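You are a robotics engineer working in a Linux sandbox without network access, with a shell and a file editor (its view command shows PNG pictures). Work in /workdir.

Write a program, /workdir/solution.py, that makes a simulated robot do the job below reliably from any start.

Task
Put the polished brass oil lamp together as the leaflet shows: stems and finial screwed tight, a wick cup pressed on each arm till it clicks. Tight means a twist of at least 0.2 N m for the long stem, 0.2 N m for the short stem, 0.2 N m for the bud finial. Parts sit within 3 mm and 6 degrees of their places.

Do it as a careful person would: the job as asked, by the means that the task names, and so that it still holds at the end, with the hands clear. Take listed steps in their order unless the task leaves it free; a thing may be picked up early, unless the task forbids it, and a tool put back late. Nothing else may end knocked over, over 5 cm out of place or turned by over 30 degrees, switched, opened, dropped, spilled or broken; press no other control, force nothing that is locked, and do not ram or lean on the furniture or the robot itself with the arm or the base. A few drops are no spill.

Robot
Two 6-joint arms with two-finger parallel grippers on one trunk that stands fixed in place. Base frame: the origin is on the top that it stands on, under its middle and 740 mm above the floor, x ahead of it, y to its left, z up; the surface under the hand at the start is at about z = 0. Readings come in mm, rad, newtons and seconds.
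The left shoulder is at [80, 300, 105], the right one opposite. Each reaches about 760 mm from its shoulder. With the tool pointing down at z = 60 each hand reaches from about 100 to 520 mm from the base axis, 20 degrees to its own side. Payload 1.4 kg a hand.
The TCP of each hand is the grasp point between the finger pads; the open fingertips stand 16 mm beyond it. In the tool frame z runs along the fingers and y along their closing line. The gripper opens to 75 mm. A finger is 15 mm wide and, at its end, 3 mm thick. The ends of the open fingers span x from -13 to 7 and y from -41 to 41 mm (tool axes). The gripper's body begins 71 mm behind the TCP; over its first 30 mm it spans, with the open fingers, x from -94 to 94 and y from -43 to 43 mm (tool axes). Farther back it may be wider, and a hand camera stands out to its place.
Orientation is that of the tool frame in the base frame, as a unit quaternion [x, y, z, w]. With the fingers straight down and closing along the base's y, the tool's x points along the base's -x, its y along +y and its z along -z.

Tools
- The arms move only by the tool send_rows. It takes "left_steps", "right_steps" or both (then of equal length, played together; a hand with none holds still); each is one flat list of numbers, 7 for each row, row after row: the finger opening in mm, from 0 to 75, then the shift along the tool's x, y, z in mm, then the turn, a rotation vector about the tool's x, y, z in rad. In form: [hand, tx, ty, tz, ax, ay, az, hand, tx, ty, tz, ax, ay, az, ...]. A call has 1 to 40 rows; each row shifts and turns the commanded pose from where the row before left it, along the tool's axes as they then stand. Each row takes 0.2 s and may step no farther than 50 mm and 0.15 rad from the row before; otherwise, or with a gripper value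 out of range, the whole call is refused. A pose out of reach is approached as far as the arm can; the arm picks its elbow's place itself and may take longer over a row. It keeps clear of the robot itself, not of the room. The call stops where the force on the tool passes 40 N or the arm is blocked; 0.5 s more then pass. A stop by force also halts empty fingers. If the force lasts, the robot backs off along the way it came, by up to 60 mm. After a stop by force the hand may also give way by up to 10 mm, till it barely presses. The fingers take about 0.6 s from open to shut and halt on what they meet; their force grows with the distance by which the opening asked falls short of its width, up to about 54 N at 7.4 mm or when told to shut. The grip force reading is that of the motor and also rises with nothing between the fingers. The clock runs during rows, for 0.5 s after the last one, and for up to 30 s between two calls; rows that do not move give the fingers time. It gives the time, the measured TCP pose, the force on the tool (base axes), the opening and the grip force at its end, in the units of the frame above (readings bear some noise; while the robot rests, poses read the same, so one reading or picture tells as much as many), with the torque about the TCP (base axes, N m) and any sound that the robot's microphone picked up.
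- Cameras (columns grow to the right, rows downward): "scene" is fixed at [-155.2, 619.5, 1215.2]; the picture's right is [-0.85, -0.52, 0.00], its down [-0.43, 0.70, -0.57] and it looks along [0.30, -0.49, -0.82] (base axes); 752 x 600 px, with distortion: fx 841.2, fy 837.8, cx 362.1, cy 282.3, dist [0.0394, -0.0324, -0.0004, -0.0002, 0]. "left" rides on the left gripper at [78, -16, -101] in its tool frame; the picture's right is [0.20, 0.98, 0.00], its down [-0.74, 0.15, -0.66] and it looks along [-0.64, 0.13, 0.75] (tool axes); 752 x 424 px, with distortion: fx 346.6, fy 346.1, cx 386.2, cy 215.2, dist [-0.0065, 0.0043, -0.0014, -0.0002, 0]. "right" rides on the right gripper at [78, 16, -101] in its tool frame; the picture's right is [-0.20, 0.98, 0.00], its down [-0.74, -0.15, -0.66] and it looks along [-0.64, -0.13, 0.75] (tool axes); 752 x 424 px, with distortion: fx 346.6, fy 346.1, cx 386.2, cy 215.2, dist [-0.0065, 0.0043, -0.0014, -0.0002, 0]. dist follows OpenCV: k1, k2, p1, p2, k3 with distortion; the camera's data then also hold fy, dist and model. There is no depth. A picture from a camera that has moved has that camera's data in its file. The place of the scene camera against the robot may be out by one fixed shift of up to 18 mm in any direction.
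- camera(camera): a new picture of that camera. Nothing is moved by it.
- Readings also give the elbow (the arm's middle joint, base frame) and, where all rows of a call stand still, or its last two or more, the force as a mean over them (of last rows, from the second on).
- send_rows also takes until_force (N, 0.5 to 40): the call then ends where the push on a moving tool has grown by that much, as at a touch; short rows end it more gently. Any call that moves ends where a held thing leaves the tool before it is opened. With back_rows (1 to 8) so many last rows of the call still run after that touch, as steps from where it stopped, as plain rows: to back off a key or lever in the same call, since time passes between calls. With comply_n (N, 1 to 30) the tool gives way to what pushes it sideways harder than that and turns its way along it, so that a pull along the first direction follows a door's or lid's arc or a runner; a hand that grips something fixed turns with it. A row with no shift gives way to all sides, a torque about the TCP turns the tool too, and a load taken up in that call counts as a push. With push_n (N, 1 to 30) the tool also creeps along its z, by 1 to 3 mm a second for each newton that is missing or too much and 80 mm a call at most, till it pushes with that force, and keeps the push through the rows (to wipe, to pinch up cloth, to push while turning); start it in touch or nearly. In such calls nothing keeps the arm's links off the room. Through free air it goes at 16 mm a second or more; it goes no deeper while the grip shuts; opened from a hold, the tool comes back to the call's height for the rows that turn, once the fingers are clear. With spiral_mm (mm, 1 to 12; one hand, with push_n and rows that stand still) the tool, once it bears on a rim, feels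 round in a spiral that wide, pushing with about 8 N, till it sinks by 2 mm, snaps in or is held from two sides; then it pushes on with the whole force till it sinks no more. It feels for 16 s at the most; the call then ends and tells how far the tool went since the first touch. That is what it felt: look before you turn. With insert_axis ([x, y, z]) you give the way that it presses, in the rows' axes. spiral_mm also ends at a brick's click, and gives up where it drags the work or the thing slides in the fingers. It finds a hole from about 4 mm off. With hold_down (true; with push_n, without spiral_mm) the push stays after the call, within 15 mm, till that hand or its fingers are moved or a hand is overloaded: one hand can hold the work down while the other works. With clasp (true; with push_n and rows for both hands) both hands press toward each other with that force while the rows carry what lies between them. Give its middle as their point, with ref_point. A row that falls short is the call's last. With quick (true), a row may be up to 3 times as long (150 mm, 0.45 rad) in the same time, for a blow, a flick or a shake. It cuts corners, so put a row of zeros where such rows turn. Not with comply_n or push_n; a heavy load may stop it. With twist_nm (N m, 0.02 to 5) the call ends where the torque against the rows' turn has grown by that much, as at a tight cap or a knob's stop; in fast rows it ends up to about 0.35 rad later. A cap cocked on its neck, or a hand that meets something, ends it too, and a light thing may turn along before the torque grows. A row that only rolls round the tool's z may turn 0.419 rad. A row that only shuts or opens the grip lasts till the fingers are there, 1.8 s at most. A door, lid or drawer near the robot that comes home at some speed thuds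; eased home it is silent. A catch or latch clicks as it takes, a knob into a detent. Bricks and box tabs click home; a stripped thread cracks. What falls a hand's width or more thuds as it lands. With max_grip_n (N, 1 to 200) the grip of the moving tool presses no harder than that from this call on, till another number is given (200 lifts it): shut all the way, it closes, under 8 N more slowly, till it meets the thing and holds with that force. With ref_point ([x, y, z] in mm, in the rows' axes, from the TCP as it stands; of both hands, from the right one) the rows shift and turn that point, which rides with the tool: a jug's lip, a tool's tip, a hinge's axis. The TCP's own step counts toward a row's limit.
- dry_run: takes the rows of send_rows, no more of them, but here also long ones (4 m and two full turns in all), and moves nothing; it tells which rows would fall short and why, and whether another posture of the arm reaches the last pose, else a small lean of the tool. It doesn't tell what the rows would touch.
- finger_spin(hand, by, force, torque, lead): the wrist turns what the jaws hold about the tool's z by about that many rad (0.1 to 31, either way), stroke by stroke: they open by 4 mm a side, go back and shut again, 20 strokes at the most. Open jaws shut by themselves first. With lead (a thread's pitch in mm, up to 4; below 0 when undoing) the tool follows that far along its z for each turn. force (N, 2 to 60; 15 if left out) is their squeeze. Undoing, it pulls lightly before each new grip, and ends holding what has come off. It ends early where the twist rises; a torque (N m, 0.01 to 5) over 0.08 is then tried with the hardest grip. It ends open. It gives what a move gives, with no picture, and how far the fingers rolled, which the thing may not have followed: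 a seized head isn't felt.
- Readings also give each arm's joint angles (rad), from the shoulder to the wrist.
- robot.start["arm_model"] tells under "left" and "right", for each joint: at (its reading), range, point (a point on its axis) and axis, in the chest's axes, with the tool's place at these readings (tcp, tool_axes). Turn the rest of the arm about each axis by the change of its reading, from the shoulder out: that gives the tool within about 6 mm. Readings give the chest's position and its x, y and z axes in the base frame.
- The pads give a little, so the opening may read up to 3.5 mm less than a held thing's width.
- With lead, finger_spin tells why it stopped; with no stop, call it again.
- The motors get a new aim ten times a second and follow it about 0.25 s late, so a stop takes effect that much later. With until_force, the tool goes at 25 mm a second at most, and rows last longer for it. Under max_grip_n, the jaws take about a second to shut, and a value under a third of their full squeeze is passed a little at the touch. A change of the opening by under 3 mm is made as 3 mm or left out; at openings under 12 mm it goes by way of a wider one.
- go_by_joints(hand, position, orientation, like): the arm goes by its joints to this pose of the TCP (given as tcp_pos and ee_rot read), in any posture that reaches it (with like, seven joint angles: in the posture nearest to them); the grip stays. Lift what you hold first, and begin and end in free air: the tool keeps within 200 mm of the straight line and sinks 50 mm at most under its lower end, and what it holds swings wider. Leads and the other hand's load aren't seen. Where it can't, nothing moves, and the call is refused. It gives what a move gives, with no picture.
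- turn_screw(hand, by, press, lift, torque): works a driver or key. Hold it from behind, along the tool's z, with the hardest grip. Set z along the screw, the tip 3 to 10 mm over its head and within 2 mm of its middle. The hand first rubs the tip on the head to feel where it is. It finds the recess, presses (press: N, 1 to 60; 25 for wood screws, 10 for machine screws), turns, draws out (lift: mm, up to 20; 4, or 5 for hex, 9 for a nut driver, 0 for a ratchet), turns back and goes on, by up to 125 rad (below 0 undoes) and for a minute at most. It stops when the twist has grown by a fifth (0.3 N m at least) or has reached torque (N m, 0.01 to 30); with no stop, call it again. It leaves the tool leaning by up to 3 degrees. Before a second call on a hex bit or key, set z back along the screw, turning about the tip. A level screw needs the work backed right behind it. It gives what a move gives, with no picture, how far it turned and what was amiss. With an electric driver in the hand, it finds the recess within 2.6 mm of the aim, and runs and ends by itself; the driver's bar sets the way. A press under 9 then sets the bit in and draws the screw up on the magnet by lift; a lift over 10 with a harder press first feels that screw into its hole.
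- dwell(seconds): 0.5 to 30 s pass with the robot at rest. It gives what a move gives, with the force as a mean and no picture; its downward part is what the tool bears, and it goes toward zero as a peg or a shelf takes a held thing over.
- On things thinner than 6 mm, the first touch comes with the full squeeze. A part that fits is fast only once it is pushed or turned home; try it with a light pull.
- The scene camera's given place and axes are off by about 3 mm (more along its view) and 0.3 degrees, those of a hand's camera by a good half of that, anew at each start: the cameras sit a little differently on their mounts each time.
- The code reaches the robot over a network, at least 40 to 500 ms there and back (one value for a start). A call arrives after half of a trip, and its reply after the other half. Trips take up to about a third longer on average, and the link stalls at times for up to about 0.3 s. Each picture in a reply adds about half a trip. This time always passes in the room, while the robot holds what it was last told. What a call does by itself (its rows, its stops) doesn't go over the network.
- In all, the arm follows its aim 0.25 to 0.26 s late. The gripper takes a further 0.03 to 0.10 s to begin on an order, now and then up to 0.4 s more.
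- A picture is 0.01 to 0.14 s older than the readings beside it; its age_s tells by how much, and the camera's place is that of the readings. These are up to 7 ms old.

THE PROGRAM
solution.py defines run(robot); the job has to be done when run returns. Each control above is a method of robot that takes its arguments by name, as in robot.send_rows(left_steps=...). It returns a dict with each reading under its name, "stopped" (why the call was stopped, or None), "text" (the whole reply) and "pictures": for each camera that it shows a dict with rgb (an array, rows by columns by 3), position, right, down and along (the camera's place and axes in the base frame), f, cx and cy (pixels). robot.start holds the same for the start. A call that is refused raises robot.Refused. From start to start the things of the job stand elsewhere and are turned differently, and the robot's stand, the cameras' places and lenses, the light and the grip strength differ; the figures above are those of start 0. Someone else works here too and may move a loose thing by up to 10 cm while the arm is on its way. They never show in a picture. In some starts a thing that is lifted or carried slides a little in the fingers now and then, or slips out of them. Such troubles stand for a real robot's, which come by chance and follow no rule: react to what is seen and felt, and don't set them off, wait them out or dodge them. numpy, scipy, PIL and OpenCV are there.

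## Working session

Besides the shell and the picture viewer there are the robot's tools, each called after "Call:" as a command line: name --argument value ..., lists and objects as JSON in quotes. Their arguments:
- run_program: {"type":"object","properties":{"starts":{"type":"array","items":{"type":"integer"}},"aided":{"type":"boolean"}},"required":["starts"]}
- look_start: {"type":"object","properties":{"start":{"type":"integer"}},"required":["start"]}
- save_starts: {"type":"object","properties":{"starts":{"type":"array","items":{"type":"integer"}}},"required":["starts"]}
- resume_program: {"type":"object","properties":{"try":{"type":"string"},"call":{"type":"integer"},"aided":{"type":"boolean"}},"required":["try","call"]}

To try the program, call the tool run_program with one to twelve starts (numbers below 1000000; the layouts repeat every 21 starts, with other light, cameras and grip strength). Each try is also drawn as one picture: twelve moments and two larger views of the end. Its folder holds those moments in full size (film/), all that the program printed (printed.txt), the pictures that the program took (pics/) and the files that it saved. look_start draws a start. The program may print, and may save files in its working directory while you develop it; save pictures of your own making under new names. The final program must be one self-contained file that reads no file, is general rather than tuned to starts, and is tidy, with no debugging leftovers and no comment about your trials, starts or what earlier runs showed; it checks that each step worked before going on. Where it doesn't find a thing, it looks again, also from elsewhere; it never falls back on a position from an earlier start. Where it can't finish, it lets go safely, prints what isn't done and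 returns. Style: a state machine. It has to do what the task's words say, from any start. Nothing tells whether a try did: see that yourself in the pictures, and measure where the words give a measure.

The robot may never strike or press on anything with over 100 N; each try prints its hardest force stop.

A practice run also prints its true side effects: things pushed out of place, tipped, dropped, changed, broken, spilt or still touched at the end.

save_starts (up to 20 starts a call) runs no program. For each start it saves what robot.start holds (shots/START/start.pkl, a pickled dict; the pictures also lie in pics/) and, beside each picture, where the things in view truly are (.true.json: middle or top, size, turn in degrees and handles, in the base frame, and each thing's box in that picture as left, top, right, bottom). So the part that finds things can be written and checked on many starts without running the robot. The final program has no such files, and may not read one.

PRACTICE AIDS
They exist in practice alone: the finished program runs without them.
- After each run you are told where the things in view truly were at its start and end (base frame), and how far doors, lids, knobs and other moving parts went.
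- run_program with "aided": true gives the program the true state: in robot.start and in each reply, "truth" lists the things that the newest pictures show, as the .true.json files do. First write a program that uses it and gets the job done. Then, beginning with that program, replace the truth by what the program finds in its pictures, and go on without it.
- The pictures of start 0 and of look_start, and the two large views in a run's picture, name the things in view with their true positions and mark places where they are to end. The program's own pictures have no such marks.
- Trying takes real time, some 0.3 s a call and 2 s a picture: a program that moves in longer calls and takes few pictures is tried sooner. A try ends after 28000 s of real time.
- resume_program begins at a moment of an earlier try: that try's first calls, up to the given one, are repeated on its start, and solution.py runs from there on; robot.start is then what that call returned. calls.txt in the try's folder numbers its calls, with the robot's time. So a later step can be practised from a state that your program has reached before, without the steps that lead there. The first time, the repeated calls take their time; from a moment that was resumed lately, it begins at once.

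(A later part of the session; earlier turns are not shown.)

```bash
cd /workdir && cat src/d_vision.py
```

```text
# ------------------------------------------------------------------------------------------------------ vision

class Fit(namedtuple("Fit", "score shown count centre twist information pull")):
    """score: share of the visible outline that lies on an edge; shown and count: share and number of the outline's
    points that are visible; twist, information and pull describe the part's shift and turn against the camera,
    about the point centre."""

    @property
    def good(self):
        return self.score > 0.55 and (self.shown > 0.12 or self.count > 50)


NO_FIT = Fit(0.0, 0.0, 0, None, None, None, None)


def sample(image, pixels):
    flat = np.ascontiguousarray(pixels, np.float32).reshape(len(pixels), -1, 2)
    values = cv2.remap(image, flat, None, cv2.INTER_LINEAR, borderMode=cv2.BORDER_REPLICATE)
    return values.reshape(pixels.shape[:-1] + image.shape[2:])


def disc(radius):
    return cv2.getStructuringElement(cv2.MORPH_ELLIPSE, (2 * int(radius) + 1,) * 2)


def grown(mask, radius):
    return cv2.dilate(mask.astype(np.uint8), disc(radius)) > 0


def shrunk(mask, radius):
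    return cv2.erode(mask.astype(np.uint8), disc(radius)) > 0


def filled(polygons, shape):
    mask = np.zeros(shape, np.uint8)
    for polygon in polygons:
        cv2.fillConvexPoly(mask, np.round(polygon * 16).astype(np.int32), 255, cv2.LINE_8, 4)
    return mask


def moved_by(T, fit):
    return shift(fit.twist[:3]) @ about(fit.centre, turn(fit.twist[3:])) @ T


class Picture:
    """An undistorted picture, with what is brass and what is table in it, and what of the robot is in the way."""

    def __init__(self, data, camera, hands):
        self.camera, self.hands = camera, hands
        self.focal, self.middle = np.array([data["f"], data.get("fy", data["f"])]), np.array([data["cx"], data["cy"]])
        self.shape = data["rgb"].shape[:2]
        lens = np.array([[self.focal[0], 0, self.middle[0]], [0, self.focal[1], self.middle[1]], [0, 0, 1]])
        maps = cv2.initUndistortRectifyMap(lens, np.array(data.get("dist", np.zeros(5)), float), None, lens,
                                           self.shape[::-1], cv2.CV_32FC1)
        self.rgb = cv2.remap(data["rgb"].astype(np.float32), *maps, cv2.INTER_CUBIC,
                             borderMode=cv2.BORDER_REPLICATE).clip(0, 255)
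        red, green, blue = cv2.split(cv2.GaussianBlur(self.rgb, (0, 0), 0.7))
        gold = (green - blue) / (green + blue + 6)
        self.brass = np.clip((gold - 0.17) / 0.22, 0, 1) * (red > 0.95 * green)
        self.brass[(green > 235) & (green > blue + 38)] = 1
        gleam = (green > 190) & (cv2.morphologyEx(green, cv2.MORPH_TOPHAT, np.ones((13, 13))) > 20)
        self.brass[gleam & grown(self.brass > 0.8, 5)] = 1
        self.redness = (red - green) / (red + green + 6)
        self.table = (self.redness > 0.115) & (gold < 0.2)

    def pixels(self, points):
        return self._project(apply(inverse(self.camera.pose), points))

    def _project(self, local):
        return local[..., :2] / np.maximum(local[..., 2:], 1e-3) * self.focal + self.middle

    def inside(self, pixels, border=3):
        return ((pixels >= border) & (pixels < np.array(self.shape[::-1]) - 1 - border)).all(-1)

    def at_height(self, pixel, height):
        """The point that a pixel shows if it lies at this height."""
        eye = self.camera.pose
        ray = eye[:3, :3] @ np.r_[(pixel - self.middle) / self.focal, 1]
        return origin(eye) + ray * (height - eye[2, 3]) / min(ray[2], -1e-3)

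    def detail(self, point):
        """Pixels for a millimetre at a point."""
        return self.focal[0] / max(norm(point - origin(self.camera.pose)), 60)

    def hidden(self, points, slack=1.5):
        """Which points lie outside the picture or behind the robot."""
        eye = origin(self.camera.pose)
        rays = points - eye
        nearest = eye + rays * np.clip(-rays[:, :2] @ eye[:2] / (norm(rays[:, :2]) ** 2 + 1e-9), 0, 1)[:, None]
        behind_post = (norm(nearest[:, :2]) < STAND[2, 2]) & (nearest[:, 2] < STAND[2, 4])
        hidden = behind_post | ~self.inside(self.pixels(points))
        for hand in self.hands:
            own = hand.camera is self.camera
            to_tool = inverse(hand.pose)
            start, ends = apply(to_tool, eye), apply(to_tool, points)
            for planes in hand_solids(hand.opening):
                room = (slack if own else 2 * slack) - planes[:, :3] @ start - planes[:, 3]
                rate = (ends - start) @ planes[:, :3].T + 1e-9
                enter = np.where(rate < 0, room / rate, 0).max(1, initial=0)
                hidden |= enter < np.where(rate > 0, room / rate, 1).min(1, initial=1)
            if not own:
                centres, radii = link_balls(forward(hand.joints)[1])
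                balls = hand_balls(hand.side, hand.opening)
                balls = balls[balls[:, 2] < -100]
                centres = np.vstack([apply(hand.parent.pose, centres), apply(hand.pose, balls[:, :3])]) - eye
                along = np.clip(unit(rays) @ centres.T, 0, norm(rays)[:, None])
                gaps = norm(unit(rays)[:, None] * along[..., None] - centres)
                hidden |= (gaps < np.r_[radii, balls[:, 3]]).any(1)
        return hidden

    def hulls(self, kind, pose):
        """For each convex piece the corners of its outline: in the part's frame and as pixels."""
        to_camera = inverse(self.camera.pose) @ pose
        found = []
        for piece in kind.pieces:
            local = piece @ to_camera[:3, :3].T + to_camera[:3, 3]
            ahead = local[:, 2] > 12
            if ahead.sum() >= 4:
                pixels = self._project(local[ahead])
                corners = cv2.convexHull(pixels.astype(np.float32), returnPoints=False)[:, 0]
                found.append((piece[ahead][corners], pixels[corners]))
        return found

    def cover(self, parts):
        return filled([pixels for part in parts for _, pixels in self.hulls(part.kind, part.pose)], self.shape)

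    def outline(self, kind, pose):
        """Points of a part's outline in the world, and the outward direction of each in the picture."""
        hulls = self.hulls(kind, pose)
        step = np.clip(1.3 * self.detail(origin(pose)), 1.5, 4)
        points, normals = [np.zeros((0, 3))], [np.zeros((0, 2))]
        for corners, pixels in hulls:
            sides = np.roll(pixels, -1, 0) - pixels
            ends = np.cumsum(norm(sides))
            at = np.arange(step / 2, ends[-1], max(step, ends[-1] / 400))
            side = np.searchsorted(ends, at)
            back = ((ends[side] - at) / norm(sides[side]))[:, None]
            points.append(corners[side] * back + np.roll(corners, -1, 0)[side] * (1 - back))
            normals.append(unit(sides[side, ::-1] * (1, -1)))
        points, normals = apply(pose, np.vstack(points)), np.vstack(normals)
        if len(points):
            beside = self.pixels(points) + 2.2 * normals
            body = filled([pixels for _, pixels in hulls], self.shape)
            outer = (sample(body, beside) < 100) | ~self.inside(beside, 0)
            points, normals = points[outer], normals[outer]
        return points, normals

    def edges(self, pixels, normals, reach):
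        """How far along each normal the brass ends; nan where it doesn't within reach."""
        steps = np.arange(-np.ceil(reach) - 1.5, np.ceil(reach) + 1.6, 0.5)
        brass = sample(self.brass, pixels[:, None] + steps[:, None] * normals[:, None])
        drop = (brass[:, :-6] + brass[:, 2:-4] - brass[:, 4:-2] - brass[:, 6:]) / 2
        best = (drop * (1 - 0.3 * (steps[3:-3] / reach) ** 2)).argmax(1)
        offsets = steps[3:-3][best]
        for _ in range(2):
            across = (offsets[:, None] + np.linspace(-2, 2, 9))[..., None]
            colours = np.sqrt(sample(self.rgb, pixels[:, None] + across * normals[:, None]) + 4)
            change = colours[:, 0] - colours[:, -1]
            share = np.einsum("nkc,nc->nk", colours - colours[:, -1:], change) / (norm(change)[:, None] ** 2 + 1e-3)
            offsets = offsets + np.clip(0.65 * (share.clip(0, 1).sum(1) - 4.5), -0.7, 0.7)
        return np.where(drop[np.arange(len(best)), best] > 0.25, offsets, np.nan)

    def _slopes(self, points, centre):
        """How the pixels of points follow a shift and a turn about centre."""
        eye = self.camera.pose
        local = apply(inverse(eye), points)
        rows = eye[:3, :2].T - local[:, :2, None] / local[:, 2:, None] * eye[:3, 2]
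        rows = rows * self.focal[:, None] / local[:, 2:, None]
        return np.concatenate([rows, np.cross((points - centre)[:, None], rows)], -1)

    def _best_shift(self, pixels, normals, spread, tolerance):
        """The shift of a whole outline, likely under the covariance spread, that puts it best on the edges."""
        span = [np.arange(-np.ceil(s), np.ceil(s) + 1) * tolerance for s in 3.5 * np.sqrt(np.diag(spread)) / tolerance]
        shifts = np.stack(grid(*span), -1)
        some = slice(None, None, 1 + len(pixels) // 100)
        at, across = pixels[some] + shifts[:, None], tolerance * normals[some]
        contrast = (sample(self.brass, at - across) - sample(self.brass, at + across)).mean(1)
        return shifts[np.argmax(contrast - 0.01 * (shifts @ np.linalg.inv(spread) * shifts).sum(1))]

    def fit(self, kind, pose, cov, others=None):
        """Fits a part's outline, given the covariance of its pose against the camera and what others cover."""
        centre = apply(pose, kind.height / 2 * Z)
        detail = self.detail(centre)
        points, normals = self.outline(kind, pose)
        if len(points) < 12:
            return NO_FIT
        shown = ~self.hidden(points)
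        if others is not None:
            shown &= sample(others, self.pixels(points) + 2.5 * normals) == 0
        if shown.sum() < 12:
            return NO_FIT
        points, normals = points[shown], normals[shown]

        slopes = self._slopes(points, centre)
        common = slopes.mean(0)
        spread = common @ cov @ common.T + np.eye(2)
        bending = np.einsum("ni,nij->nj", normals, slopes - common)
        reach = np.clip(2.5 * np.sqrt((bending @ cov * bending).sum(1).mean()), 2.5, 25)
        tolerance = max(1.5, reach / 3, np.sqrt(spread.max()) / 10)
        offset = self._best_shift(self.pixels(points), normals, spread, tolerance)
        twist = cov @ common.T @ np.linalg.solve(spread, offset)

        noise = np.hypot(0.4, 0.15 * detail)
        for reach in np.r_[np.geomspace(reach + tolerance, 2.5, 4), 2.5]:
            now = apply(shift(twist[:3]) @ about(centre, turn(twist[3:])), points)
            visible = ~self.hidden(now)
            offsets = self.edges(self.pixels(now), normals, reach)
            found = np.isfinite(offsets) & visible
            rows = np.einsum("ni,nij->nj", normals[found], self._slopes(now[found], centre + twist[:3]))
            wanted = offsets[found] + rows @ twist
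            for width in (reach, reach / 2, max(2 * noise, reach / 4)):
                weights = 0.2 / max(noise, width / 3) ** 2 / (1 + ((wanted - rows @ twist) / width) ** 2) ** 2
                information, pull = rows.T * weights @ rows, rows.T * weights @ wanted
                twist = cov @ np.linalg.solve(np.eye(6) + information @ cov, pull)
        if visible.sum() < 12:
            return NO_FIT
        score = (np.abs(wanted - rows @ twist) < 3 * noise).sum() / visible.sum()

        sight = centre - origin(self.camera.pose)
        floor = np.diag([(0.1 + 0.2 / detail) ** 2] * 3 + [0.004 ** 2] * 3)
        floor[:3, :3] += np.outer(sight, sight) * ((0.15 + 0.4 / detail) / (2 * kind.radius)) ** 2
        damping = np.linalg.inv(np.eye(6) + information @ floor)
        return Fit(score, shown.mean() * visible.mean(), visible.sum(), centre, twist,
                   damping @ information, damping @ pull)

    def marks(self, kind, pose):
        """From -1 to 1: whether the end of a part that faces the camera shows its dark hole or its pale wick."""
        facing = unit(origin(self.camera.pose) - origin(pose)) @ pose[:3, 2]
        wick = kind.name == "cup" and facing > 0
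        points = apply(pose, circle(2, 17 if wick else kind.height * (facing > 0), 6))
        if abs(facing) < 0.35 or facing > 0 and (kind.screwed or kind.name == "foot") or self.hidden(points).any():
            return 0.4 * (kind.screwed or kind.name == "foot")
        around = sample(self.rgb, self.pixels(points.mean(0) + circle(8.5, 0, 8) @ pose[:3, :3].T))
        _, green, blue = sample(self.rgb, self.pixels(points)).T
        if wick:
            return np.clip((np.median(blue / (green + 5)) - 0.62) / 0.12, -1, 1)
        return np.clip((0.68 - green.min() / (np.median(around[:, 1]) + 1)) / 0.2, -1, 1)

    def recognise(self, blob, others, kinds, dropped):
        """The part on the table that explains a blob of brass best, as (quality, kind, pose, shown). Only the
        kinds that have been dropped are likely to lie in an unusual way."""
        rows, columns = np.nonzero(blob)
        middle = np.array([columns.mean(), rows.mean()])
        half = 1.1 * max(np.ptp(rows), np.ptp(columns)) + 8
        zoom = 48 / half
        window = np.stack(np.meshgrid(np.arange(96), np.arange(96)), -1) / zoom + middle - half
        free = others == 0
        mine, brass, table = (sample(m.astype(np.float32), window)
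                              for m in (blob, blob | (self.brass > 0.5) & free, self.table & ~blob & free))
        guesses = []
        for kind in kinds:
            for rest in kind.rests:
                for yaw in np.arange(24) * 15 * DEG if rest.lying else [0] if kind.round else np.arange(12) * 6 * DEG:
                    pose = shift(rest.height * Z) @ spin("z", yaw) @ spin("y", rest.tilt)
                    balance = apply(pose, kind.balance * Z)
                    place = self.at_height(middle, balance[2])
                    if not 0.6 < kind.size * self.detail(place) / (half - 8) < 3.5 - 1.5 * (not rest.lying):
                        break
                    pose = shift(place - balance) @ pose
                    shape = filled([(p - middle + half) * zoom for _, p in self.hulls(kind, pose)], (96, 96))
                    left, top, width, height = cv2.boundingRect(shape)
                    if not width:
                        continue
                    shape = cv2.GaussianBlur(shape, (3, 3), 0)[top:top + height, left:left + width] / np.float32(255)
                    own, both, wrong = (cv2.matchTemplate(m, shape ** 2, cv2.TM_CCORR) for m in (mine, brass, table))
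                    unseen = (shape ** 2).sum() - both - wrong
                    _, overlap, _, at = cv2.minMaxLoc(both / (both + mine.sum() - own + wrong + 0.2 * unseen))
                    found = self.at_height(middle + (np.array(at) - (left, top)) / zoom, balance[2])
                    pose = shift(found - place) @ pose
                    odd = 0 if rest is kind.usual_rest else 0.01 if kind in dropped else 0.13
                    guesses.append((overlap - odd, overlap, odd, (kind, rest), pose))
        best, tried = (0.0, None, None, 0.0), Counter()
        for _, overlap, odd, (kind, rest), pose in sorted(guesses, key=lambda guess: -guess[0]):
            tried[kind, rest] += 1
            enough = len(tried) > 7 or tried[kind, rest] > (4 if kind in dropped else 2)
            if enough or overlap < 0.3 or odd > 1.1 - best[0]:
                continue
            for wide in (1.0, 0.4):
                fit = self.fit(kind, pose, np.diag([4 * wide, 4 * wide, 2, 0.02, 0.02, 0.12 * wide]) ** 2, others)
                if fit.score > 0:
                    pose = moved_by(pose, fit)
            quality = (fit.score + np.sqrt(overlap)) / 2 + 0.1 * self.marks(kind, pose) - odd
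            if quality > best[0]:
                best = (quality, kind, pose, fit.shown)
        return best
```

```bash
cd /workdir && cat src/e_world.py src/b_shapes.py
```

```text
LEAFLET_WIDTH, LEAFLET_DEPTH, LEAFLET_HEIGHT, LEAFLET_LEAN = 420.0, 193.0, 265.0, 0.577


def resting_sigma(pose, across, yaw):
    """Uncertainty of a part on the table, given that of its place and its direction."""
    if 0.1 < tilt_of(pose) < 3:
        return [across, across, 0.7, 0.015, 0.015, yaw]
    return [across, across, 0.25, 0.002, 0.002, yaw]


class World:
    """What the cameras have shown so far."""

    def __init__(self, robot):
        self.robot = robot
        self.belief = Belief()
        self.hands = {side: Hand(self.belief, side) for side in SIDES}
        self.scene_camera = None
        self.parts = []
        self.foot = None
        self.leads = []                 # places of brass that has not been recognised
        self.bad_poses = []             # tool poses at which something has gone wrong
        self.missed = False             # whether a part has been missing from where it was seen
        self.dropped = set()            # kinds of which one has fallen
        self.leaflet, self.leaflet_pixel, self.leaflet_evidence = None, None, -1.0
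        self.scene_table = False        # where the scene camera has shown the table
        self.table_axes = np.eye(2)
        self.table_corners = (STAND[:, None, :2] + circle(60, 0, 8)[:, :2]).reshape(-1, 2)
        self.last_scene = None
        self.unseen = np.zeros((0, 3))  # places on the table that a search has still to look at

    def loose(self, kind=None):
        return [part for part in self.parts if not part.parent and part is not self.foot and kind in (None, part.kind)]

    def sure_parts(self):
        return [part for part in self.parts if part.sure]

    def lamp(self, name=None):
        """The foot and what is on it."""
        return [part for part in self.parts
                if (part is self.foot or isinstance(part.parent, Part)) and name in (None, part.kind.name)]

    def forget(self, part):
        self.parts.remove(part)
        self.belief.remove(part)

    def start_afresh(self):
        """Forgets the parts and what they have shown about the errors of the arms and the cameras."""
        while self.parts:
            self.forget(self.parts[0])
        for frame in self.belief.frames:
            frame.reset()
        self.foot, self.leads, self.missed = None, [], False

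    def spread(self, frame, against, point):
        """Jacobian and covariance of one frame's pose against another, about a point."""
        jacobian = frame.jacobian(point) - against.jacobian(point)
        return jacobian, jacobian @ self.belief.cov @ jacobian.T

    def take_picture(self, name):
        data = self.robot.camera(camera=name)["pictures"][name]
        if name == "scene" and not self.scene_camera:
            pose = shift(data["position"])
            pose[:3, :3] = Rotation.from_matrix(np.c_[data["right"], data["down"], data["along"]]).as_matrix()
            self.scene_camera = Frame(self.belief, None, pose, [10, 10, 10, 0.006, 0.006, 0.006])
        camera = self.scene_camera if name == "scene" else self.hands[name].camera
        picture = Picture(data, camera, list(self.hands.values()))
        if name == "scene":
            self.last_scene = picture
        self._find_table(picture)
        return picture

    def look(self, name):
        """Takes a picture and brings everything up to date. Returns the parts that were found in it."""
        picture = self.take_picture(name)
        seen = self._track(picture) + self._discover(picture)
        if len(self.unseen):
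            self.unseen = self.unseen[[not self._in_view(picture, place, 0.85, cover)
                                       for cover in [picture.cover(self.lamp())] for place in self.unseen]]
        return seen

    def _in_view(self, picture, place, detail, cover):
        around = place + circle(25, 0, 6)
        return (picture.detail(place) > detail and self._steep(picture, place) and picture.inside(picture.pixels(place))
                and not picture.hidden(around).any() and not sample(cover, picture.pixels(around)).all())

    def _measure(self, picture, part, new=False):
        """Fits a part and takes the fit in if it is good. The wider the search, the better it has to be."""
        jacobian, cov = self.spread(part, picture.camera, part.centre)
        others = picture.cover(other for other in self.parts if other is not part)
        fit = picture.fit(part.kind, part.pose, 2 * cov, others)
        if fit.good:
            surprise = fit.twist @ np.linalg.pinv(cov, 1e-12) @ fit.twist
            if new:
                part.loosen([60, 60, 0, 0, 0, 0])
            elif np.trace(cov[:3, :3]) > 6 ** 2 and fit.score < 0.9 - 0.35 * fit.shown * (surprise < 16):
                return NO_FIT
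            trust = min(1.0, 12 / (6 + surprise))
            self.belief.update(jacobian, trust * fit.information, trust * fit.pull)
        return fit

    def _track(self, picture):
        def prominence(part):
            rim = apply(part.pose, circle(part.kind.radius, part.kind.height / 2, 8))
            return part.kind.size * picture.detail(part.centre) * (0.1 + np.mean(~picture.hidden(rim)))

        seen = []
        for part in sorted(self.sure_parts(), key=prominence, reverse=True):
            detail = picture.detail(part.centre)
            if detail * part.kind.size < 10 or detail < 0.6 and picture.camera is not self.scene_camera:
                continue
            fit = self._measure(picture, part)
            if fit.good:
                seen.append(part)
            elif not part.parent and fit.score < 0.5 and fit.shown > 0.3:
                area = picture.cover([part]) > 0
                gone = area.any() and picture.table[area].mean() > 0.4
                self.missed |= gone
                if part is self.foot:
                    part.loosen(gone * np.array([35, 35, 0, 0, 0, 0.3]))
                elif gone or fit.shown > 0.7 and detail > 1.1 and self._steep(picture, part.centre):
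                    self.forget(part)
                    self.leads.append(part.centre)
        return seen

    @staticmethod
    def _steep(picture, point):
        return unit(origin(picture.camera.pose) - point)[2] > 0.33

    def _blobs(self, picture):
        """Patches of brass on the table that no known part explains, the largest first, with their places."""
        brass = (picture.brass > 0.5) & ~grown(picture.cover(self.parts), 3)
        _, labels, stats, middles = cv2.connectedComponentsWithStats(shrunk(grown(brass, 1), 1).astype(np.uint8))
        for label in 1 + np.argsort(-stats[1:, cv2.CC_STAT_AREA]):
            place = picture.at_height(middles[label], 10)
            reach = min(norm(place - origin(hand.parent.pose)) for hand in self.hands.values())
            if (stats[label, cv2.CC_STAT_AREA] > 170 * picture.detail(place) ** 2 and reach < 770
                    and self.from_edge(place) > -150 and self._steep(picture, place)):
                blob = labels == label
                if picture.table[grown(blob, 4) & ~grown(blob, 2)].mean() > 0.3:
                    borders = cv2.findContours(blob.astype(np.uint8), cv2.RETR_EXTERNAL, cv2.CHAIN_APPROX_NONE)[0]
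                    yield cv2.drawContours(blob.astype(np.uint8), borders, -1, 1, -1) > 0, place

    def _discover(self, picture):
        """Recognises the brass that no sure part explains. Guesses are dropped where this picture shows more."""
        cover = picture.cover(self.sure_parts())
        self.leads = [lead for lead in self.leads if not self._in_view(picture, lead, 0.9, cover)]
        for part in self.loose():
            if not part.sure and self._in_view(picture, part.centre, min(1.1 * part.detail, 1.05), cover):
                self.forget(part)
        found = []
        for blob, place in self._blobs(picture):
            others = picture.cover(self.parts)
            if others[blob].mean() > 128:
                continue
            fitted = Counter(part.kind.name for part in self.parts if part.parent or part is self.foot)
            kinds = [kind for name, kind in KINDS.items() if fitted[name] < (5 if name == "cup" else 1)]
            quality, kind, pose, shown = picture.recognise(blob, others, kinds, self.dropped)
            likely = quality > 0.72 and shown > 0.4
            sure = (quality > 0.82 and shown > (0.6 if kind.size > 110 or quality > 0.97 else 0.85)
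                    and picture.detail(place) * kind.size > (48 if 50 < kind.size < 110 else 38))
            if sure or likely and self._vacant(place, 0):
                found.append(self._add(picture, kind, pose, sure))
            elif self._vacant(place, 10) and all(norm(place - lead) > 40 for lead in self.leads):
                self.leads.append(place)
        return [part for part in found if part in self.parts]

    def _vacant(self, place, margin):
        return all(norm((place - part.centre)[:2]) > part.kind.size / 2 + margin
                   for part in self.parts if not part.parent)

    def _add(self, picture, kind, pose, sure):
        part = Part(self.belief, kind, laid(pose, rest_of(kind, pose)), resting_sigma(pose, 8, 0.1))
        part.sure, part.detail = sure, picture.detail(part.centre)
        for other in self.loose():
            twin = sure and other.kind is kind and kind.name != "cup"
            overlap = 0.8 * min(kind.radius, other.kind.radius) if other.sure else kind.radius + 8
            if twin or norm((other.centre - part.centre)[:2]) < overlap:
                self.forget(other)
                self.leads.append(other.centre)
        self.parts.append(part)
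        self.leads = [lead for lead in self.leads if self._vacant(lead, 10)]
        if sure:
            self._measure(picture, part, new=True)
            if kind.name == "foot":
                self.foot = part
        return part

    def _find_table(self, picture):
        """The table is taken to be a rectangle round all that was seen of it, turned to follow its edges."""
        places = np.stack(np.meshgrid(np.arange(-600, 1400, 10), np.arange(-1200, 1200, 10), [0]), -1)[:, :, 0]
        pixels, from_scene = picture.pixels(places), picture.camera is self.scene_camera
        redness = sample(picture.redness * picture.table, pixels) * picture.inside(pixels)
        redness *= from_scene or unit(origin(picture.camera.pose) - places)[..., 2] > 0.68
        if not redness.any():
            return
        table = grown(shrunk(redness > 0.6 * np.percentile(redness[redness > 0], 80), 3), 3)
        _, labels, stats, _ = cv2.connectedComponentsWithStats(table.astype(np.uint8))
        table &= stats[labels, cv2.CC_STAT_AREA] > (300 if from_scene else 80)
        points = np.vstack([places[table][:, :2], self.table_corners])
        self.table_corners = points[ConvexHull(points).vertices]
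        if from_scene:
            self.scene_table |= table & picture.inside(pixels, 25)

            def on_edges(axes):
                along, ends = places[self.scene_table][:, :2] @ axes, self.table_corners @ axes
                return ((along < ends.min(0) + 25) | (along > ends.max(0) - 25)).sum()

            self.table_axes = max(spin("z", np.arange(-45, 45) * DEG)[:, :2, :2], key=on_edges)

    def from_edge(self, points):
        """How far points are inside the edge of the table."""
        along, ends = points[..., :2] @ self.table_axes, self.table_corners @ self.table_axes
        return np.minimum(along - ends.min(0), ends.max(0) - along).min(-1)

    def find_leaflet(self):
        """Searches the last scene picture for the leaflet, and keeps the best find of all pictures."""
        def best(candidates, count):
            poses = spin("z", candidates[:, 0] * DEG) @ shift(candidates[:, [1, 2, 0]] * (1, 1, 0))
            evidence = np.concatenate([self._leaflet_evidence(poses[i:i + 800]) for i in range(0, len(poses), 800)])
            order = np.argsort(-evidence)[:count]
            return candidates[order], poses[order[0]], evidence[order[0]]

        everywhere = np.stack(grid(np.arange(-70, 71, 5), np.arange(380, 760, 14), np.arange(-560, 561, 40)), -1)
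        candidates = best(everywhere, 40)[0]
        for step in (1, 1, 0.5, 0.25):
            around = np.stack(grid([-2.5, 0, 2.5], [-12, -5, 0, 5, 12], [-20, 0, 20]), -1) * step
            candidates, pose, evidence = best((candidates[:, None] + around).reshape(-1, 3), 20)
        if evidence > self.leaflet_evidence:
            self.leaflet, self.leaflet_evidence = pose, evidence
            self.leaflet_pixel = self.last_scene.pixels(origin(pose))

    def leaflet_pose(self):
        """The middle of the leaflet's lower edge, with x pointing into it."""
        return shift(self.last_scene.at_height(self.leaflet_pixel, 0) - origin(self.leaflet)) @ self.leaflet

    def _leaflet_evidence(self, poses):
        """How well the leaflet's pale, leaning sheet at each pose stands out in the last scene picture."""
        picture = self.last_scene
        across, up = np.linspace(-1, 1, 11) * (LEAFLET_WIDTH / 2 - 15), np.linspace(20, LEAFLET_HEIGHT - 20, 4)
        border = np.array([(0, y, 0, 0, -1) for y in across] + [(LEAFLET_HEIGHT, y, 1, 0, 1) for y in across[::2]]
                          + [(z, side * LEAFLET_WIDTH / 2, 1, side, 0) for z in up for side in (-1, 1)])
        z, y, free, out_y, out_z = border.T
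        edge, outward = np.c_[LEAFLET_LEAN * z, y, z], 11 * np.c_[LEAFLET_LEAN * out_z, out_y, out_z]
        shown = ~picture.hidden(apply(poses, edge).reshape(-1, 3)).reshape(len(poses), -1)
        inner, outer = (picture.pixels(apply(poses, edge + sign * outward)) for sign in (-1, 1))
        pale = np.log(cv2.morphologyEx(picture.rgb[..., 2], cv2.MORPH_CLOSE, np.ones((5, 5))) + 10)
        step = np.clip((sample(pale, inner) - sample(pale, outer)) / 0.2, -0.3, 1)
        table = picture.table.astype(np.float32)
        return (shown * step * (1 - sample(table, inner)) * np.maximum(free, sample(table, outer))).mean(1)


# ------------------------------------------------------------------------------------------------------- parts

# Turned outlines as (radius, height), from the bottom up.
PROFILES = {
    "foot": [(74.7, 0), (74.9, 4.5), (65, 10), (57.6, 14.8), (44, 20.5), (19.1, 31.2), (21, 32), (21, 34.6),
             (3.7, 34.6), (3.7, 88.3), (2.7, 91)],
    "dish": [(40, 0), (50, 3), (58.1, 7.6), (58.1, 8.6), (11, 8.6), (12.2, 20.3)],
    "large": [(13.8, 0), (14, 0.9), (11.5, 3.5), (15.7, 6.5), (20, 11.5), (20.5, 12.7), (20.3, 15.2), (15.8, 20.9),
              (10.8, 24.7), (13.1, 28)],
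    "long": [(14.8, 0), (14.8, 11.9), (8.9, 17.8), (10.9, 20.9), (9, 23.6), (8.9, 31.2), (13.4, 40.2), (13.5, 50.1),
             (3.6, 50.1), (3.6, 100), (2.4, 103)],
    "ring": [(15, 0), (15.1, 10.7), (11.5, 12.9), (12, 19), (13, 23.9)],
    "small": [(10.9, 0), (14, 3.9), (14.9, 9.8), (14.5, 14), (11.1, 19.9)],
    "short": [(13.8, 0), (13.8, 11.8), (7.8, 19.8), (9, 26.3), (12.8, 30.1), (12.8, 38.1), (3.6, 38.1), (3.6, 66.7),
              (2.5, 69.1)],
    "star": [(11, 0), (11, 17), (12, 21.5)],
    "finial": [(13.8, 0), (13.8, 12.1), (6.4, 18.1), (11.2, 24.3), (12.6, 29.8), (11.4, 34.8), (4.5, 46.7), (0.9, 54)],
    "cup": [(11.4, 0), (11.4, 1.2), (5.5, 5), (13, 8.7), (16.6, 11.3), (17.8, 17.5), (18.8, 21.2)],
    "seat": [(5.5, 0), (8.8, 3.6), (6.9, 8.8), (9.2, 12.1), (9.5, 13.8), (2.9, 13.8), (2.8, 19.4), (2, 20.8)],
}
SPOKE = [(10.6, 5.1), (26.9, 10.4), (44.8, 4.2), (59.7, 5.7)]          # middle line of an arm of the ring
SPOKE_RADIUS = 3.0
ARM_LENGTH = 67.8                                       # from the ring's axis to a peg
# The bowl of the star dish as (mean radius, swing toward its points, height).
STAR_BOWL = [(22, 0, 0), (33, 0, 3.5), (39.6, 2.8, 11), (39.6, 2.8, 12)]


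class Rest(namedtuple("Rest", "tilt height")):
    """A way to rest on the table, with the height of the part's origin."""

    @property
    def lying(self):
        return 0.1 < self.tilt < 3


def rest_of(kind, pose):
    return min(kind.rests, key=lambda rest: abs(rest.tilt - tilt_of(pose)))


def laid(pose, rest):
    """The pose nearest to the given one in which a part lies on the table in this way."""
    yaw = heading(pose[:3, 2] if rest.lying else np.cos(rest.tilt) * pose[:3, 0])
    return shift([*origin(pose)[:2], rest.height]) @ spin("z", yaw) @ spin("y", rest.tilt)


def circle(radius, height, count):
    return towards(np.arange(count) * 2 * np.pi / count) * radius + height * Z


def turned(profile):
    """A turned body as a list of convex point sets."""
    profile = np.array(profile, float)
    count = 64 if profile[:, 0].max() > 30 else 28
    edges = np.diff(profile, axis=0)
    hollow = edges[:-1, 0] * edges[1:, 1] < edges[:-1, 1] * edges[1:, 0]
    cuts = [0, *(np.flatnonzero(hollow) + 1), len(profile) - 1]
    return [np.vstack([circle(r, h, count) for r, h in profile[a:b + 1]]) for a, b in zip(cuts, cuts[1:])]


def ring_arm():
    pieces = [piece + ARM_LENGTH * X for piece in turned(PROFILES["seat"])]
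    for (x0, z0), (x1, z1) in zip(SPOKE, SPOKE[1:]):
        section = apply(spin("y", np.arctan2(x1 - x0, z1 - z0)), circle(SPOKE_RADIUS, 0, 12))
        pieces.append(np.vstack([section + (x0, 0, z0), section + (x1, 0, z1)]))
    return pieces


def star_point():
    pieces = []
    for first, last, count in ((-0.5, -0.25, 3), (-0.25, 0.25, 9), (0.25, 0.5, 3)):
        a = np.linspace(first, last, count) * FIFTH
        rims = [towards(a) * (r + swing * np.cos(5 * a))[:, None] + h * Z for r, swing, h in STAR_BOWL]
        pieces.append(np.vstack(rims + [-3 * X, STAR_BOWL[-1][2] * Z - 3 * X]))
    return pieces


class Kind:
    """What is known of a part beforehand: its outline, rough cylinders (radius, bottom, top) and mass in kg."""

    def __init__(self, name, title, mass, balance, cylinders, fifth=()):
        self.name, self.title, self.mass, self.balance = name, title, mass, balance
        self.cylinders = np.array(cylinders, float)
        self.round = not fifth
        self.pieces = turned(PROFILES[name]) + [apply(spin("z", k * FIFTH), p) for k in range(5) for p in fifth]
        points = np.vstack(self.pieces)
        section = np.unique(np.c_[norm(points[:, :2]), points[:, 2]].round(1), axis=0)
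        self.radius, self.height = section.max(0)
        self.size = max(2 * self.radius, self.height)
        self.screwed = name in ("long", "short", "finial")
        self.rests = self._rests(np.vstack([section, section * (-1, 1)]))
        self.usual_rest = self.rests[1 if self.screwed else 0]

    def _rests(self, section):
        """The sides of the hull that have the centre of mass above them."""
        hull = section[ConvexHull(section).vertices]
        rests = []
        for a, b in zip(hull, np.roll(hull, -1, 0)):
            along = unit(b - a)
            if along[1] >= 0 and 3.5 < ((0, self.balance) - a) @ along < norm(b - a) - 3.5:
                rests.append(Rest(abs(heading(along)), a[0] * along[1] - a[1] * along[0]))
        if self.name in ("large", "small"):
            rests = [Rest(0, 0), Rest(np.pi / 2, self.radius)]
        if self.name == "cup":
            rests = [Rest(0, 0), Rest(58 * DEG, 9.4), Rest(np.pi / 2, 17.7), Rest(np.pi, self.height)]
        return sorted(rests)[:1 if self.name == "foot" else None]


KINDS = {kind.name: kind for kind in (
    Kind("foot", "lamp foot", 1.2, 10, [(75, 0, 12), (58, 12, 22), (36, 22, 35), (4, 35, 92)]),
    Kind("dish", "drip dish", 0.22, 5, [(58, 0, 9), (12, 9, 20)]),
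    Kind("large", "large bead", 0.25, 14, [(20, 0, 28)]),
    Kind("long", "long stem", 0.28, 27, [(15, 0, 50), (4, 50, 103)]),
    Kind("ring", "five-armed ring", 0.33, 9, [(78, 0, 21), (13, 14, 24)], ring_arm()),
    Kind("small", "small bead", 0.15, 10, [(15, 0, 20)]),
    Kind("short", "short stem", 0.18, 21, [(14, 0, 38), (4, 38, 70)]),
    Kind("star", "star dish", 0.15, 7, [(42, 0, 12), (12, 12, 22)], star_point()),
    Kind("finial", "bud finial", 0.16, 20, [(14, 0, 40), (8, 40, 54)]),
    Kind("cup", "wick cup", 0.1, 12, [(11, 0, 7), (18.5, 7, 22)]),
)}
```

```bash
cd /workdir && cat src/g_plan.py src/a_base.py
```

```text
# ---------------------------------------------------------------------------------------------------- planning

# Where a part is gripped when it stands and when it lies (height on its axis), the opening that this reads as,
# the best pitch of the fingers against its axis, and how far out toward the fingertips it is held.
Grip = namedtuple("Grip", "standing lying width pitch reach", defaults=[0])
GRIPS = {
    "foot": Grip(55, 55, 7, 35), "dish": Grip(22, 15, 23.5, 35), "large": Grip(19, 13, 39.5, 35),
    "long": Grip(44, 6, 28.5, 62), "ring": Grip(26, 18, 24.5, 35), "small": Grip(18, 10, 28.5, 35),
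    "short": Grip(36, 6, 26.5, 65), "star": Grip(23, 16, 23.5, 42), "finial": Grip(18, 6, 26.5, 68),
    "cup": Grip(21, 17, 35.3, 38, 7),
}
PITCHES = np.r_[np.arange(-175, 180, 10), 49, 52, 128, 131]
STANDOFF = 42.0
FIRST_TURN = 55 * DEG                   # starts a thread before the part is let go

Grasp = namedtuple("Grasp", "cost arm pitch hold opening")      # hold: the pose of the part in the tool frame


class Seat(namedtuple("Seat", "base local depth")):
    """A part's pose on another part, and how far above that it comes free of the rod or peg."""

    @property
    def pose(self):
        return self.base.pose @ self.local

    @property
    def standoff(self):
        """The shift from the seat to where a part is clear of the lamp."""
        return shift((self.depth + 22) * Z + (origin(self.pose) - origin(self.base.pose)) * (0.4, 0.4, 0))


def open_width(kind, on_lamp=False):
    return GRIPS[kind.name].width + (13 if on_lamp else 22)


def strain(room, poses, opening, least, low=False):
    """Cost of passing through each row of tool poses: it grows near joint limits, obstacles and earlier trouble."""
    q = room.arm.solve(poses)
    spare = slack(q).min(1)
    cost, reached = np.full(len(q), np.inf), spare > 0.04
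    if reached.any():
        gap = room.clearance(q[reached].reshape(-1, 6), opening, None, low).reshape(-1, q.shape[1]).min(1)
        cost[reached] = np.where(gap > least, 3 * np.exp(-spare[reached] / 0.13) + 5 * np.exp(-gap / 10)
                                 + 0.15 * norm(q[reached, 0, 4:]), np.inf)
    for bad in room.arm.world.bad_poses:
        cost += 2 * np.exp(-norm(norm((poses - bad) / (0.35, 0.35, 0.35, 60)))).max(1)
    return cost


def holds(kind, pitches, rest):
    """Poses of a resting part in the tool frame, for pitches of the fingers against its axis in degrees."""
    grip = GRIPS[kind.name]
    point = grip.standing * Z - grip.reach * X if rest.tilt < 0.1 else grip.lying * Z
    return inverse(shift(point) @ attitude(0, np.asarray(pitches) * DEG))


def grasp_poses(kind, pose, pitches):
    """Tool poses that grip a resting part with the fingertips clear of the table, their pitches and how awkward
    they are. If no pitches are given, grasps that lean or take another place on the part are among them."""
    grip, rest = GRIPS[kind.name], rest_of(kind, pose)
    spins, leans, aside = np.arange(24) * 15 * DEG, [0], (grip.reach - 7) * X
    if rest.lying:
        spins, leans, aside = [0, np.pi], np.arange(-32, 33, 8) * DEG, kind.screwed * (grip.standing - grip.lying) * Z
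    elif kind.name == "ring":
        spins = sum(grid((np.arange(5) + 0.5) * FIFTH, [-0.15, 0, 0.15]))
    choices = (PITCHES, leans, range(1 + aside.any())) if pitches is None else (pitches, [0], [0])
    spins, pitches, leans, moved = grid(spins, *choices)
    places = laid(pose, rest) @ spin("z", spins + leans) @ shift(moved[:, None] * aside)
    poses = places @ inverse(holds(kind, pitches, rest))
    down = poses[:, 2, 2] < -np.cos(56 * DEG)
    poses, half = poses[down], grip.width / 2 + 5
    lowest = apply(poses, FINGER[:4, [0, 2, 1]] * (1, 0, 1))[..., 2].min(1) - half * np.abs(poses[:, 2, 1])
    back = np.maximum(0, 1 - lowest) / poses[:, 2, 2]
    return poses @ shift(back[:, None] * Z), pitches[down], (10 * leans ** 2 + moved * (6 if aside[2] else 1))[down]


def backed_off(poses, share=1.0):
    """Tool poses drawn back from a grasp on the table: up and toward the wrist, in the plane of the fingers."""
    way, across = STANDOFF * Z - 20 * poses[..., :3, 2] * (1, 1, 0), poses[..., :3, 1]
    return shift(share * (way - across * (way * across).sum(-1, keepdims=True))) @ poses


def approach(poses, count=4):
    return np.stack([backed_off(poses, share) for share in np.linspace(0, 1, count)], 1)


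def squared(hold, kind):
    """A hold as the closing fingers make it: the part's axis in the middle between them."""
    axis = unit(hold[:3, 2] * (1, 0, 1))
    hold = shift(-hold[1, 3] * Y) @ about(origin(hold), turn(np.cross(hold[:3, 2], axis))) @ hold
    return hold @ spin("z", -np.arctan2(hold[1, 0], hold[1, 1])) if kind.round else hold


def grasps(room, kind, pose, pitches=None, least=1.0):
    """The best way for an arm to pick up a resting part, for each pitch that allows it."""
    poses, pitches, awkward = grasp_poses(kind, pose, pitches)
    openings = open_width(kind) - np.array([0, 11])
    costs = np.array([strain(room, approach(poses), opening, least, low=True) + 2 * i
                      for i, opening in enumerate(openings)])
    cost = costs.min(0) + awkward
    best = [np.argmin(np.where(pitches == pitch, cost, np.inf)) for pitch in np.unique(pitches[np.isfinite(cost)])]
    return [Grasp(cost[i], room.arm, pitches[i], inverse(poses[i]) @ pose, openings[costs[:, i].argmin()])
            for i in best]


def fitting_room(arm, kind, without=()):
    return Room(arm, [*without, *arm.world.lamp("ring" if kind.name == "cup" else "")], alone=True)


def best_fitting(room, kind, hold, seat, ways=90):
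    """The seat turned about its axis in that of so many ways which suits the arm best, after the cost of that."""
    spins = np.arange(ways) * 2 * np.pi / ways
    poses = seat.pose @ spin("z", spins)
    stages = [poses, shift((seat.depth + 15) * Z) @ poses, seat.standoff @ poses]
    if kind.screwed:
        stages.append(poses @ spin("z", -FIRST_TURN))
    tools = np.stack(stages, 1) @ inverse(hold)
    cost = strain(room, tools, open_width(kind, True), -3)
    if kind.name == "cup":
        for i in np.flatnonzero(np.isfinite(cost)):
            q = room.arm.solve(tools[i, 0])
            cost[i] += 20 * max(0, -slack(q + room.arm.give(q, -32 * Z)))
    return cost.min(), seat._replace(local=seat.local @ spin("z", spins[cost.argmin()]))


def fitting_costs(arms, kind, seats):
    """For each arm and pitch that can bring a part to one of the seats, how hard that is."""
    costs = {}
    for arm in arms:
        room = fitting_room(arm, kind)
        for pitch in PITCHES[(PITCHES > 10) & (PITCHES < (90 if kind.screwed else 55))]:
            cost = min(best_fitting(room, kind, holds(kind, pitch, kind.usual_rest), seat)[0] for seat in seats)
            if np.isfinite(cost):
                costs[arm, pitch] = cost + ((pitch - GRIPS[kind.name].pitch) / 15) ** 2
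    return costs


def direct_grasps(found, costs):
    """Those grasps after which a part can be fitted without being put down again, the best first."""
    return sorted((grasp._replace(cost=grasp.cost + costs[grasp.arm, grasp.pitch] - min(costs.values()))
                   for grasp in found if (grasp.arm, grasp.pitch) in costs), key=lambda grasp: grasp.cost)


def best_stroke(room, point, opening):
    """First and last direction and the pitch of the fingers for turning something at a point."""
    yaws = heading(point - origin(room.arm.hand.parent.pose)) + np.arange(-60, 61, 5) * DEG
    best = (0.0, None)
    for pitch in np.array([55, 60, 50, 65, 70]) * DEG:
        free = strain(room, (shift(point) @ attitude(yaws, np.full(len(yaws), pitch)))[:, None], opening, -2) < 9
        for a, b in np.flatnonzero(np.diff(np.r_[0, free, 0])).reshape(-1, 2):
            if yaws[b - 1] - yaws[a] > best[0] + 0.1:
                best = (yaws[b - 1] - yaws[a], (yaws[b - 1], yaws[a], pitch))
    if best[0] < 0.5:
        raise Trouble("there is no room to turn the hand")
    return best[1]


def segment_distance(points, a, b):
    along = np.clip((points - a) @ (b - a) / max((b - a) @ (b - a), 1e-6), 0, 1)
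    return norm((points - a - along[..., None] * (b - a))[..., :2])


def free_spots(world, part, lane):
    """Places on the table where a part is out of the way of the others and of the lane that the lamp needs."""
    spots = np.stack(grid(np.arange(140, 540, 25), np.arange(-550, 551, 25), [0]), -1).astype(float)
    gap = np.min([segment_distance(spots, *lane) - 95, norm(spots - lane[1]) - 125]
                 + [norm((spots - other.centre)[:, :2]) - other.kind.size / 2
                    for other in world.loose() if other is not part]
                 + [norm((spots - lead)[:, :2]) - 40 for lead in world.leads]
                 + [norm(spots[:, :2] - post[:2]) - 130 for post in STAND]
                 + [-apply(inverse(world.leaflet_pose()), spots)[:, 0]], 0) - part.kind.size / 2
    good = (gap > 25) & (world.from_edge(spots) > part.kind.size / 2 + 40)
    return spots[good], gap[good]


def resting_poses(kind, spots, rest):
    """A part resting at each spot, turned in every direction: one row of poses for a spot."""
    yaws, signs = grid(np.arange(16) * np.pi / 8, [1, -1] if rest.lying else [1])
    poses = spin("z", yaws) @ spin("y", signs * rest.tilt)
    return shift(spots[:, None] + rest.height * Z - poses[:, :3, 2] * (1, 1, 0) * kind.height / 2) @ poses


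def best_put_down(world, arm, part, hold, lane, costs):
    """Cost and pose for putting a held part down: near by and ready for a direct grasp."""
    kind = part.kind
    rooms = [Room(each, [part], alone=True) for each in (arm, arm.other)]
    spots, gaps = free_spots(world, part, lane)
    poses, rough = [], []
    for rest in kind.rests:
        rows = resting_poses(kind, spots, rest)
        poses.append(rows.reshape(-1, 4, 4))
        spare = np.max([slack(each.solve(approach(poses[-1] @ flip @ inverse(holds(kind, pitch, rest)), 2))).min(1)
                        - 0.1 * (extra - min(costs.values())) for (each, pitch), extra in costs.items()
                        for flip in spin("z", np.array([0, np.pi]))], 0).reshape(rows.shape[:2])
        if not rest.lying:
            spare[:] = spare.max(1, keepdims=True)
        cost = norm(spots - part.centre) / 300 + 3 * np.exp(-gaps / 30) + (rest.tilt - kind.usual_rest.tilt) ** 2
        rough.append((cost[:, None] + 3 * np.exp(-np.maximum(spare, -0.1) / 0.13)).ravel())
    poses, rough = np.concatenate(poses), np.concatenate(rough)
    tools = approach(poses @ inverse(squared(hold, kind)), 3)
    spare = slack(arm.solve(tools)).min(1)
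    usable = np.flatnonzero((spare > 0.06) & (tools[:, 0, 2, 2] < -np.cos(57 * DEG)))
    order = usable[np.argsort((rough + 3 * np.exp(-np.maximum(spare, 0) / 0.13))[usable])][:600]
    cost = rough[order] + strain(rooms[0], tools[order], open_width(kind), 4, low=True)
    best, tried = (np.inf, None), []
    for i in np.argsort(cost):
        pose = poses[order[i]]
        if cost[i] + 0.5 >= best[0] or len(tried) == 40:
            break
        if not any(np.allclose(pose[:, 2:], other[:, 2:], atol=0.01) for other in tried):
            tried.append(pose)
            found = [grasp for room in rooms
                     for grasp in grasps(room, kind, pose, [pitch for each, pitch in costs if each is room.arm])]
            total = cost[i] + min([grasp.cost for grasp in direct_grasps(found, costs)] + [10])
            best = (total, pose) if total < best[0] else best
    return best


def view_poses(room, point, distance, elevation, beyond):
    """Costs and tool poses from which the hand's camera sees a point, that many rad beyond the fingertips.
    For a steep view the hand is rolled about the line of sight."""
    arm = room.arm
    bearing, camera = heading(point - origin(arm.hand.parent.pose)), origin(arm.hand.camera.local)
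    rolls = [-1.4, -1, 1, 1.4] if elevation > 40 * DEG else [0]
    yaw, down, far, roll = grid(np.arange(-75, 76, 25) * DEG, elevation + np.arange(-24, 25, 8) * DEG,
                                distance * np.array([0.85, 1, 1.2, 1.5, 1.9]), rolls)
    ray = apply(spin("y", -beyond), unit(-camera))
    tools = attitude(bearing + yaw, 52 * DEG - beyond - down) @ [turn(ray * angle) for angle in roll]
    eyes = point - tools[:, :3, :3] @ ray * far[:, None]
    tools = shift(eyes - apply(tools, camera)) @ tools
    cost = strain(room, tools[:, None], 75, 18)
    behind_post = [segment_distance(0 * Z, point * (1, 1, 0), eye * (1, 1, 0)) < 60 for eye in eyes]
    return cost + 4 * np.abs(np.log(far / distance)) + 3 * np.abs(down - elevation) + 5 * np.array(behind_post), tools


"""Assembles the brass oil lamp.

Outlines of the parts are fitted to the pictures. One Kalman filter holds the poses of the parts together with
the errors of the arms and the cameras, so every picture also calibrates the arm that took it. A state machine
fetches the parts in the leaflet's order, fits each one and checks it before it goes on.

Lengths are in mm, angles in rad, poses are 4 x 4 matrices, and the table top is the plane z = 0.
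"""
import itertools
from collections import Counter, namedtuple
from functools import lru_cache

import cv2
import numpy as np
from scipy.spatial import ConvexHull
from scipy.spatial.transform import Rotation

# ---------------------------------------------------------------------------------------------------- geometry

X, Y, Z = np.eye(3)
DEG = np.pi / 180
FIFTH = 2 * np.pi / 5


def norm(v):
    return np.linalg.norm(v, axis=-1)


def unit(v):
    v = np.asarray(v, float)
    return v / np.maximum(norm(v), 1e-9)[..., None]


def wrap(angle, period=2 * np.pi):
    return (angle + period / 2) % period - period / 2


def heading(v):
    return np.arctan2(v[..., 1], v[..., 0])


def towards(angle):
    return np.stack([np.cos(angle), np.sin(angle), np.zeros_like(angle)], -1)


def shift(p):
    p = np.asarray(p, float)
    T = np.zeros(p.shape[:-1] + (4, 4)) + np.eye(4)
    T[..., :3, 3] = p
    return T


def spin(axis, angle):
    """Turn about the coordinate axis "x", "y" or "z"."""
    i, j = {"x": (1, 2), "y": (2, 0), "z": (0, 1)}[axis]
    T = np.zeros(np.shape(angle) + (4, 4)) + np.eye(4)
    T[..., i, i] = T[..., j, j] = np.cos(angle)
    T[..., j, i] = np.sin(angle)
    T[..., i, j] = -np.sin(angle)
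    return T


def turn(vector):
    T = np.eye(4)
    T[:3, :3] = cv2.Rodrigues(np.asarray(vector, float))[0]
    return T


def turn_vector(T):
    return Rotation.from_matrix(T[..., :3, :3]).as_rotvec()


def inverse(T):
    return np.linalg.inv(T)


def origin(T):
    return T[..., :3, 3]


def apply(T, points):
    return np.asarray(points, float) @ np.swapaxes(T[..., :3, :3], -1, -2) + (
        origin(T) if np.ndim(points) == 1 else origin(T)[..., None, :])


def about(point, T):
    """The motion T, carried out about a point instead of the origin."""
    return shift(point) @ T @ shift(-np.asarray(point))


def tilt_of(T):
    return np.arccos(np.clip(T[..., 2, 2], -1, 1))


def attitude(yaw, pitch, lean=0.0):
    """Tool orientation: fingers down at pitch 0 and swung toward the direction yaw by a positive pitch."""
    return spin("z", yaw) @ spin("x", lean) @ spin("y", np.pi - np.asarray(pitch))


def grid(*axes):
    return [a.ravel() for a in np.meshgrid(*axes, indexing="ij")]
```

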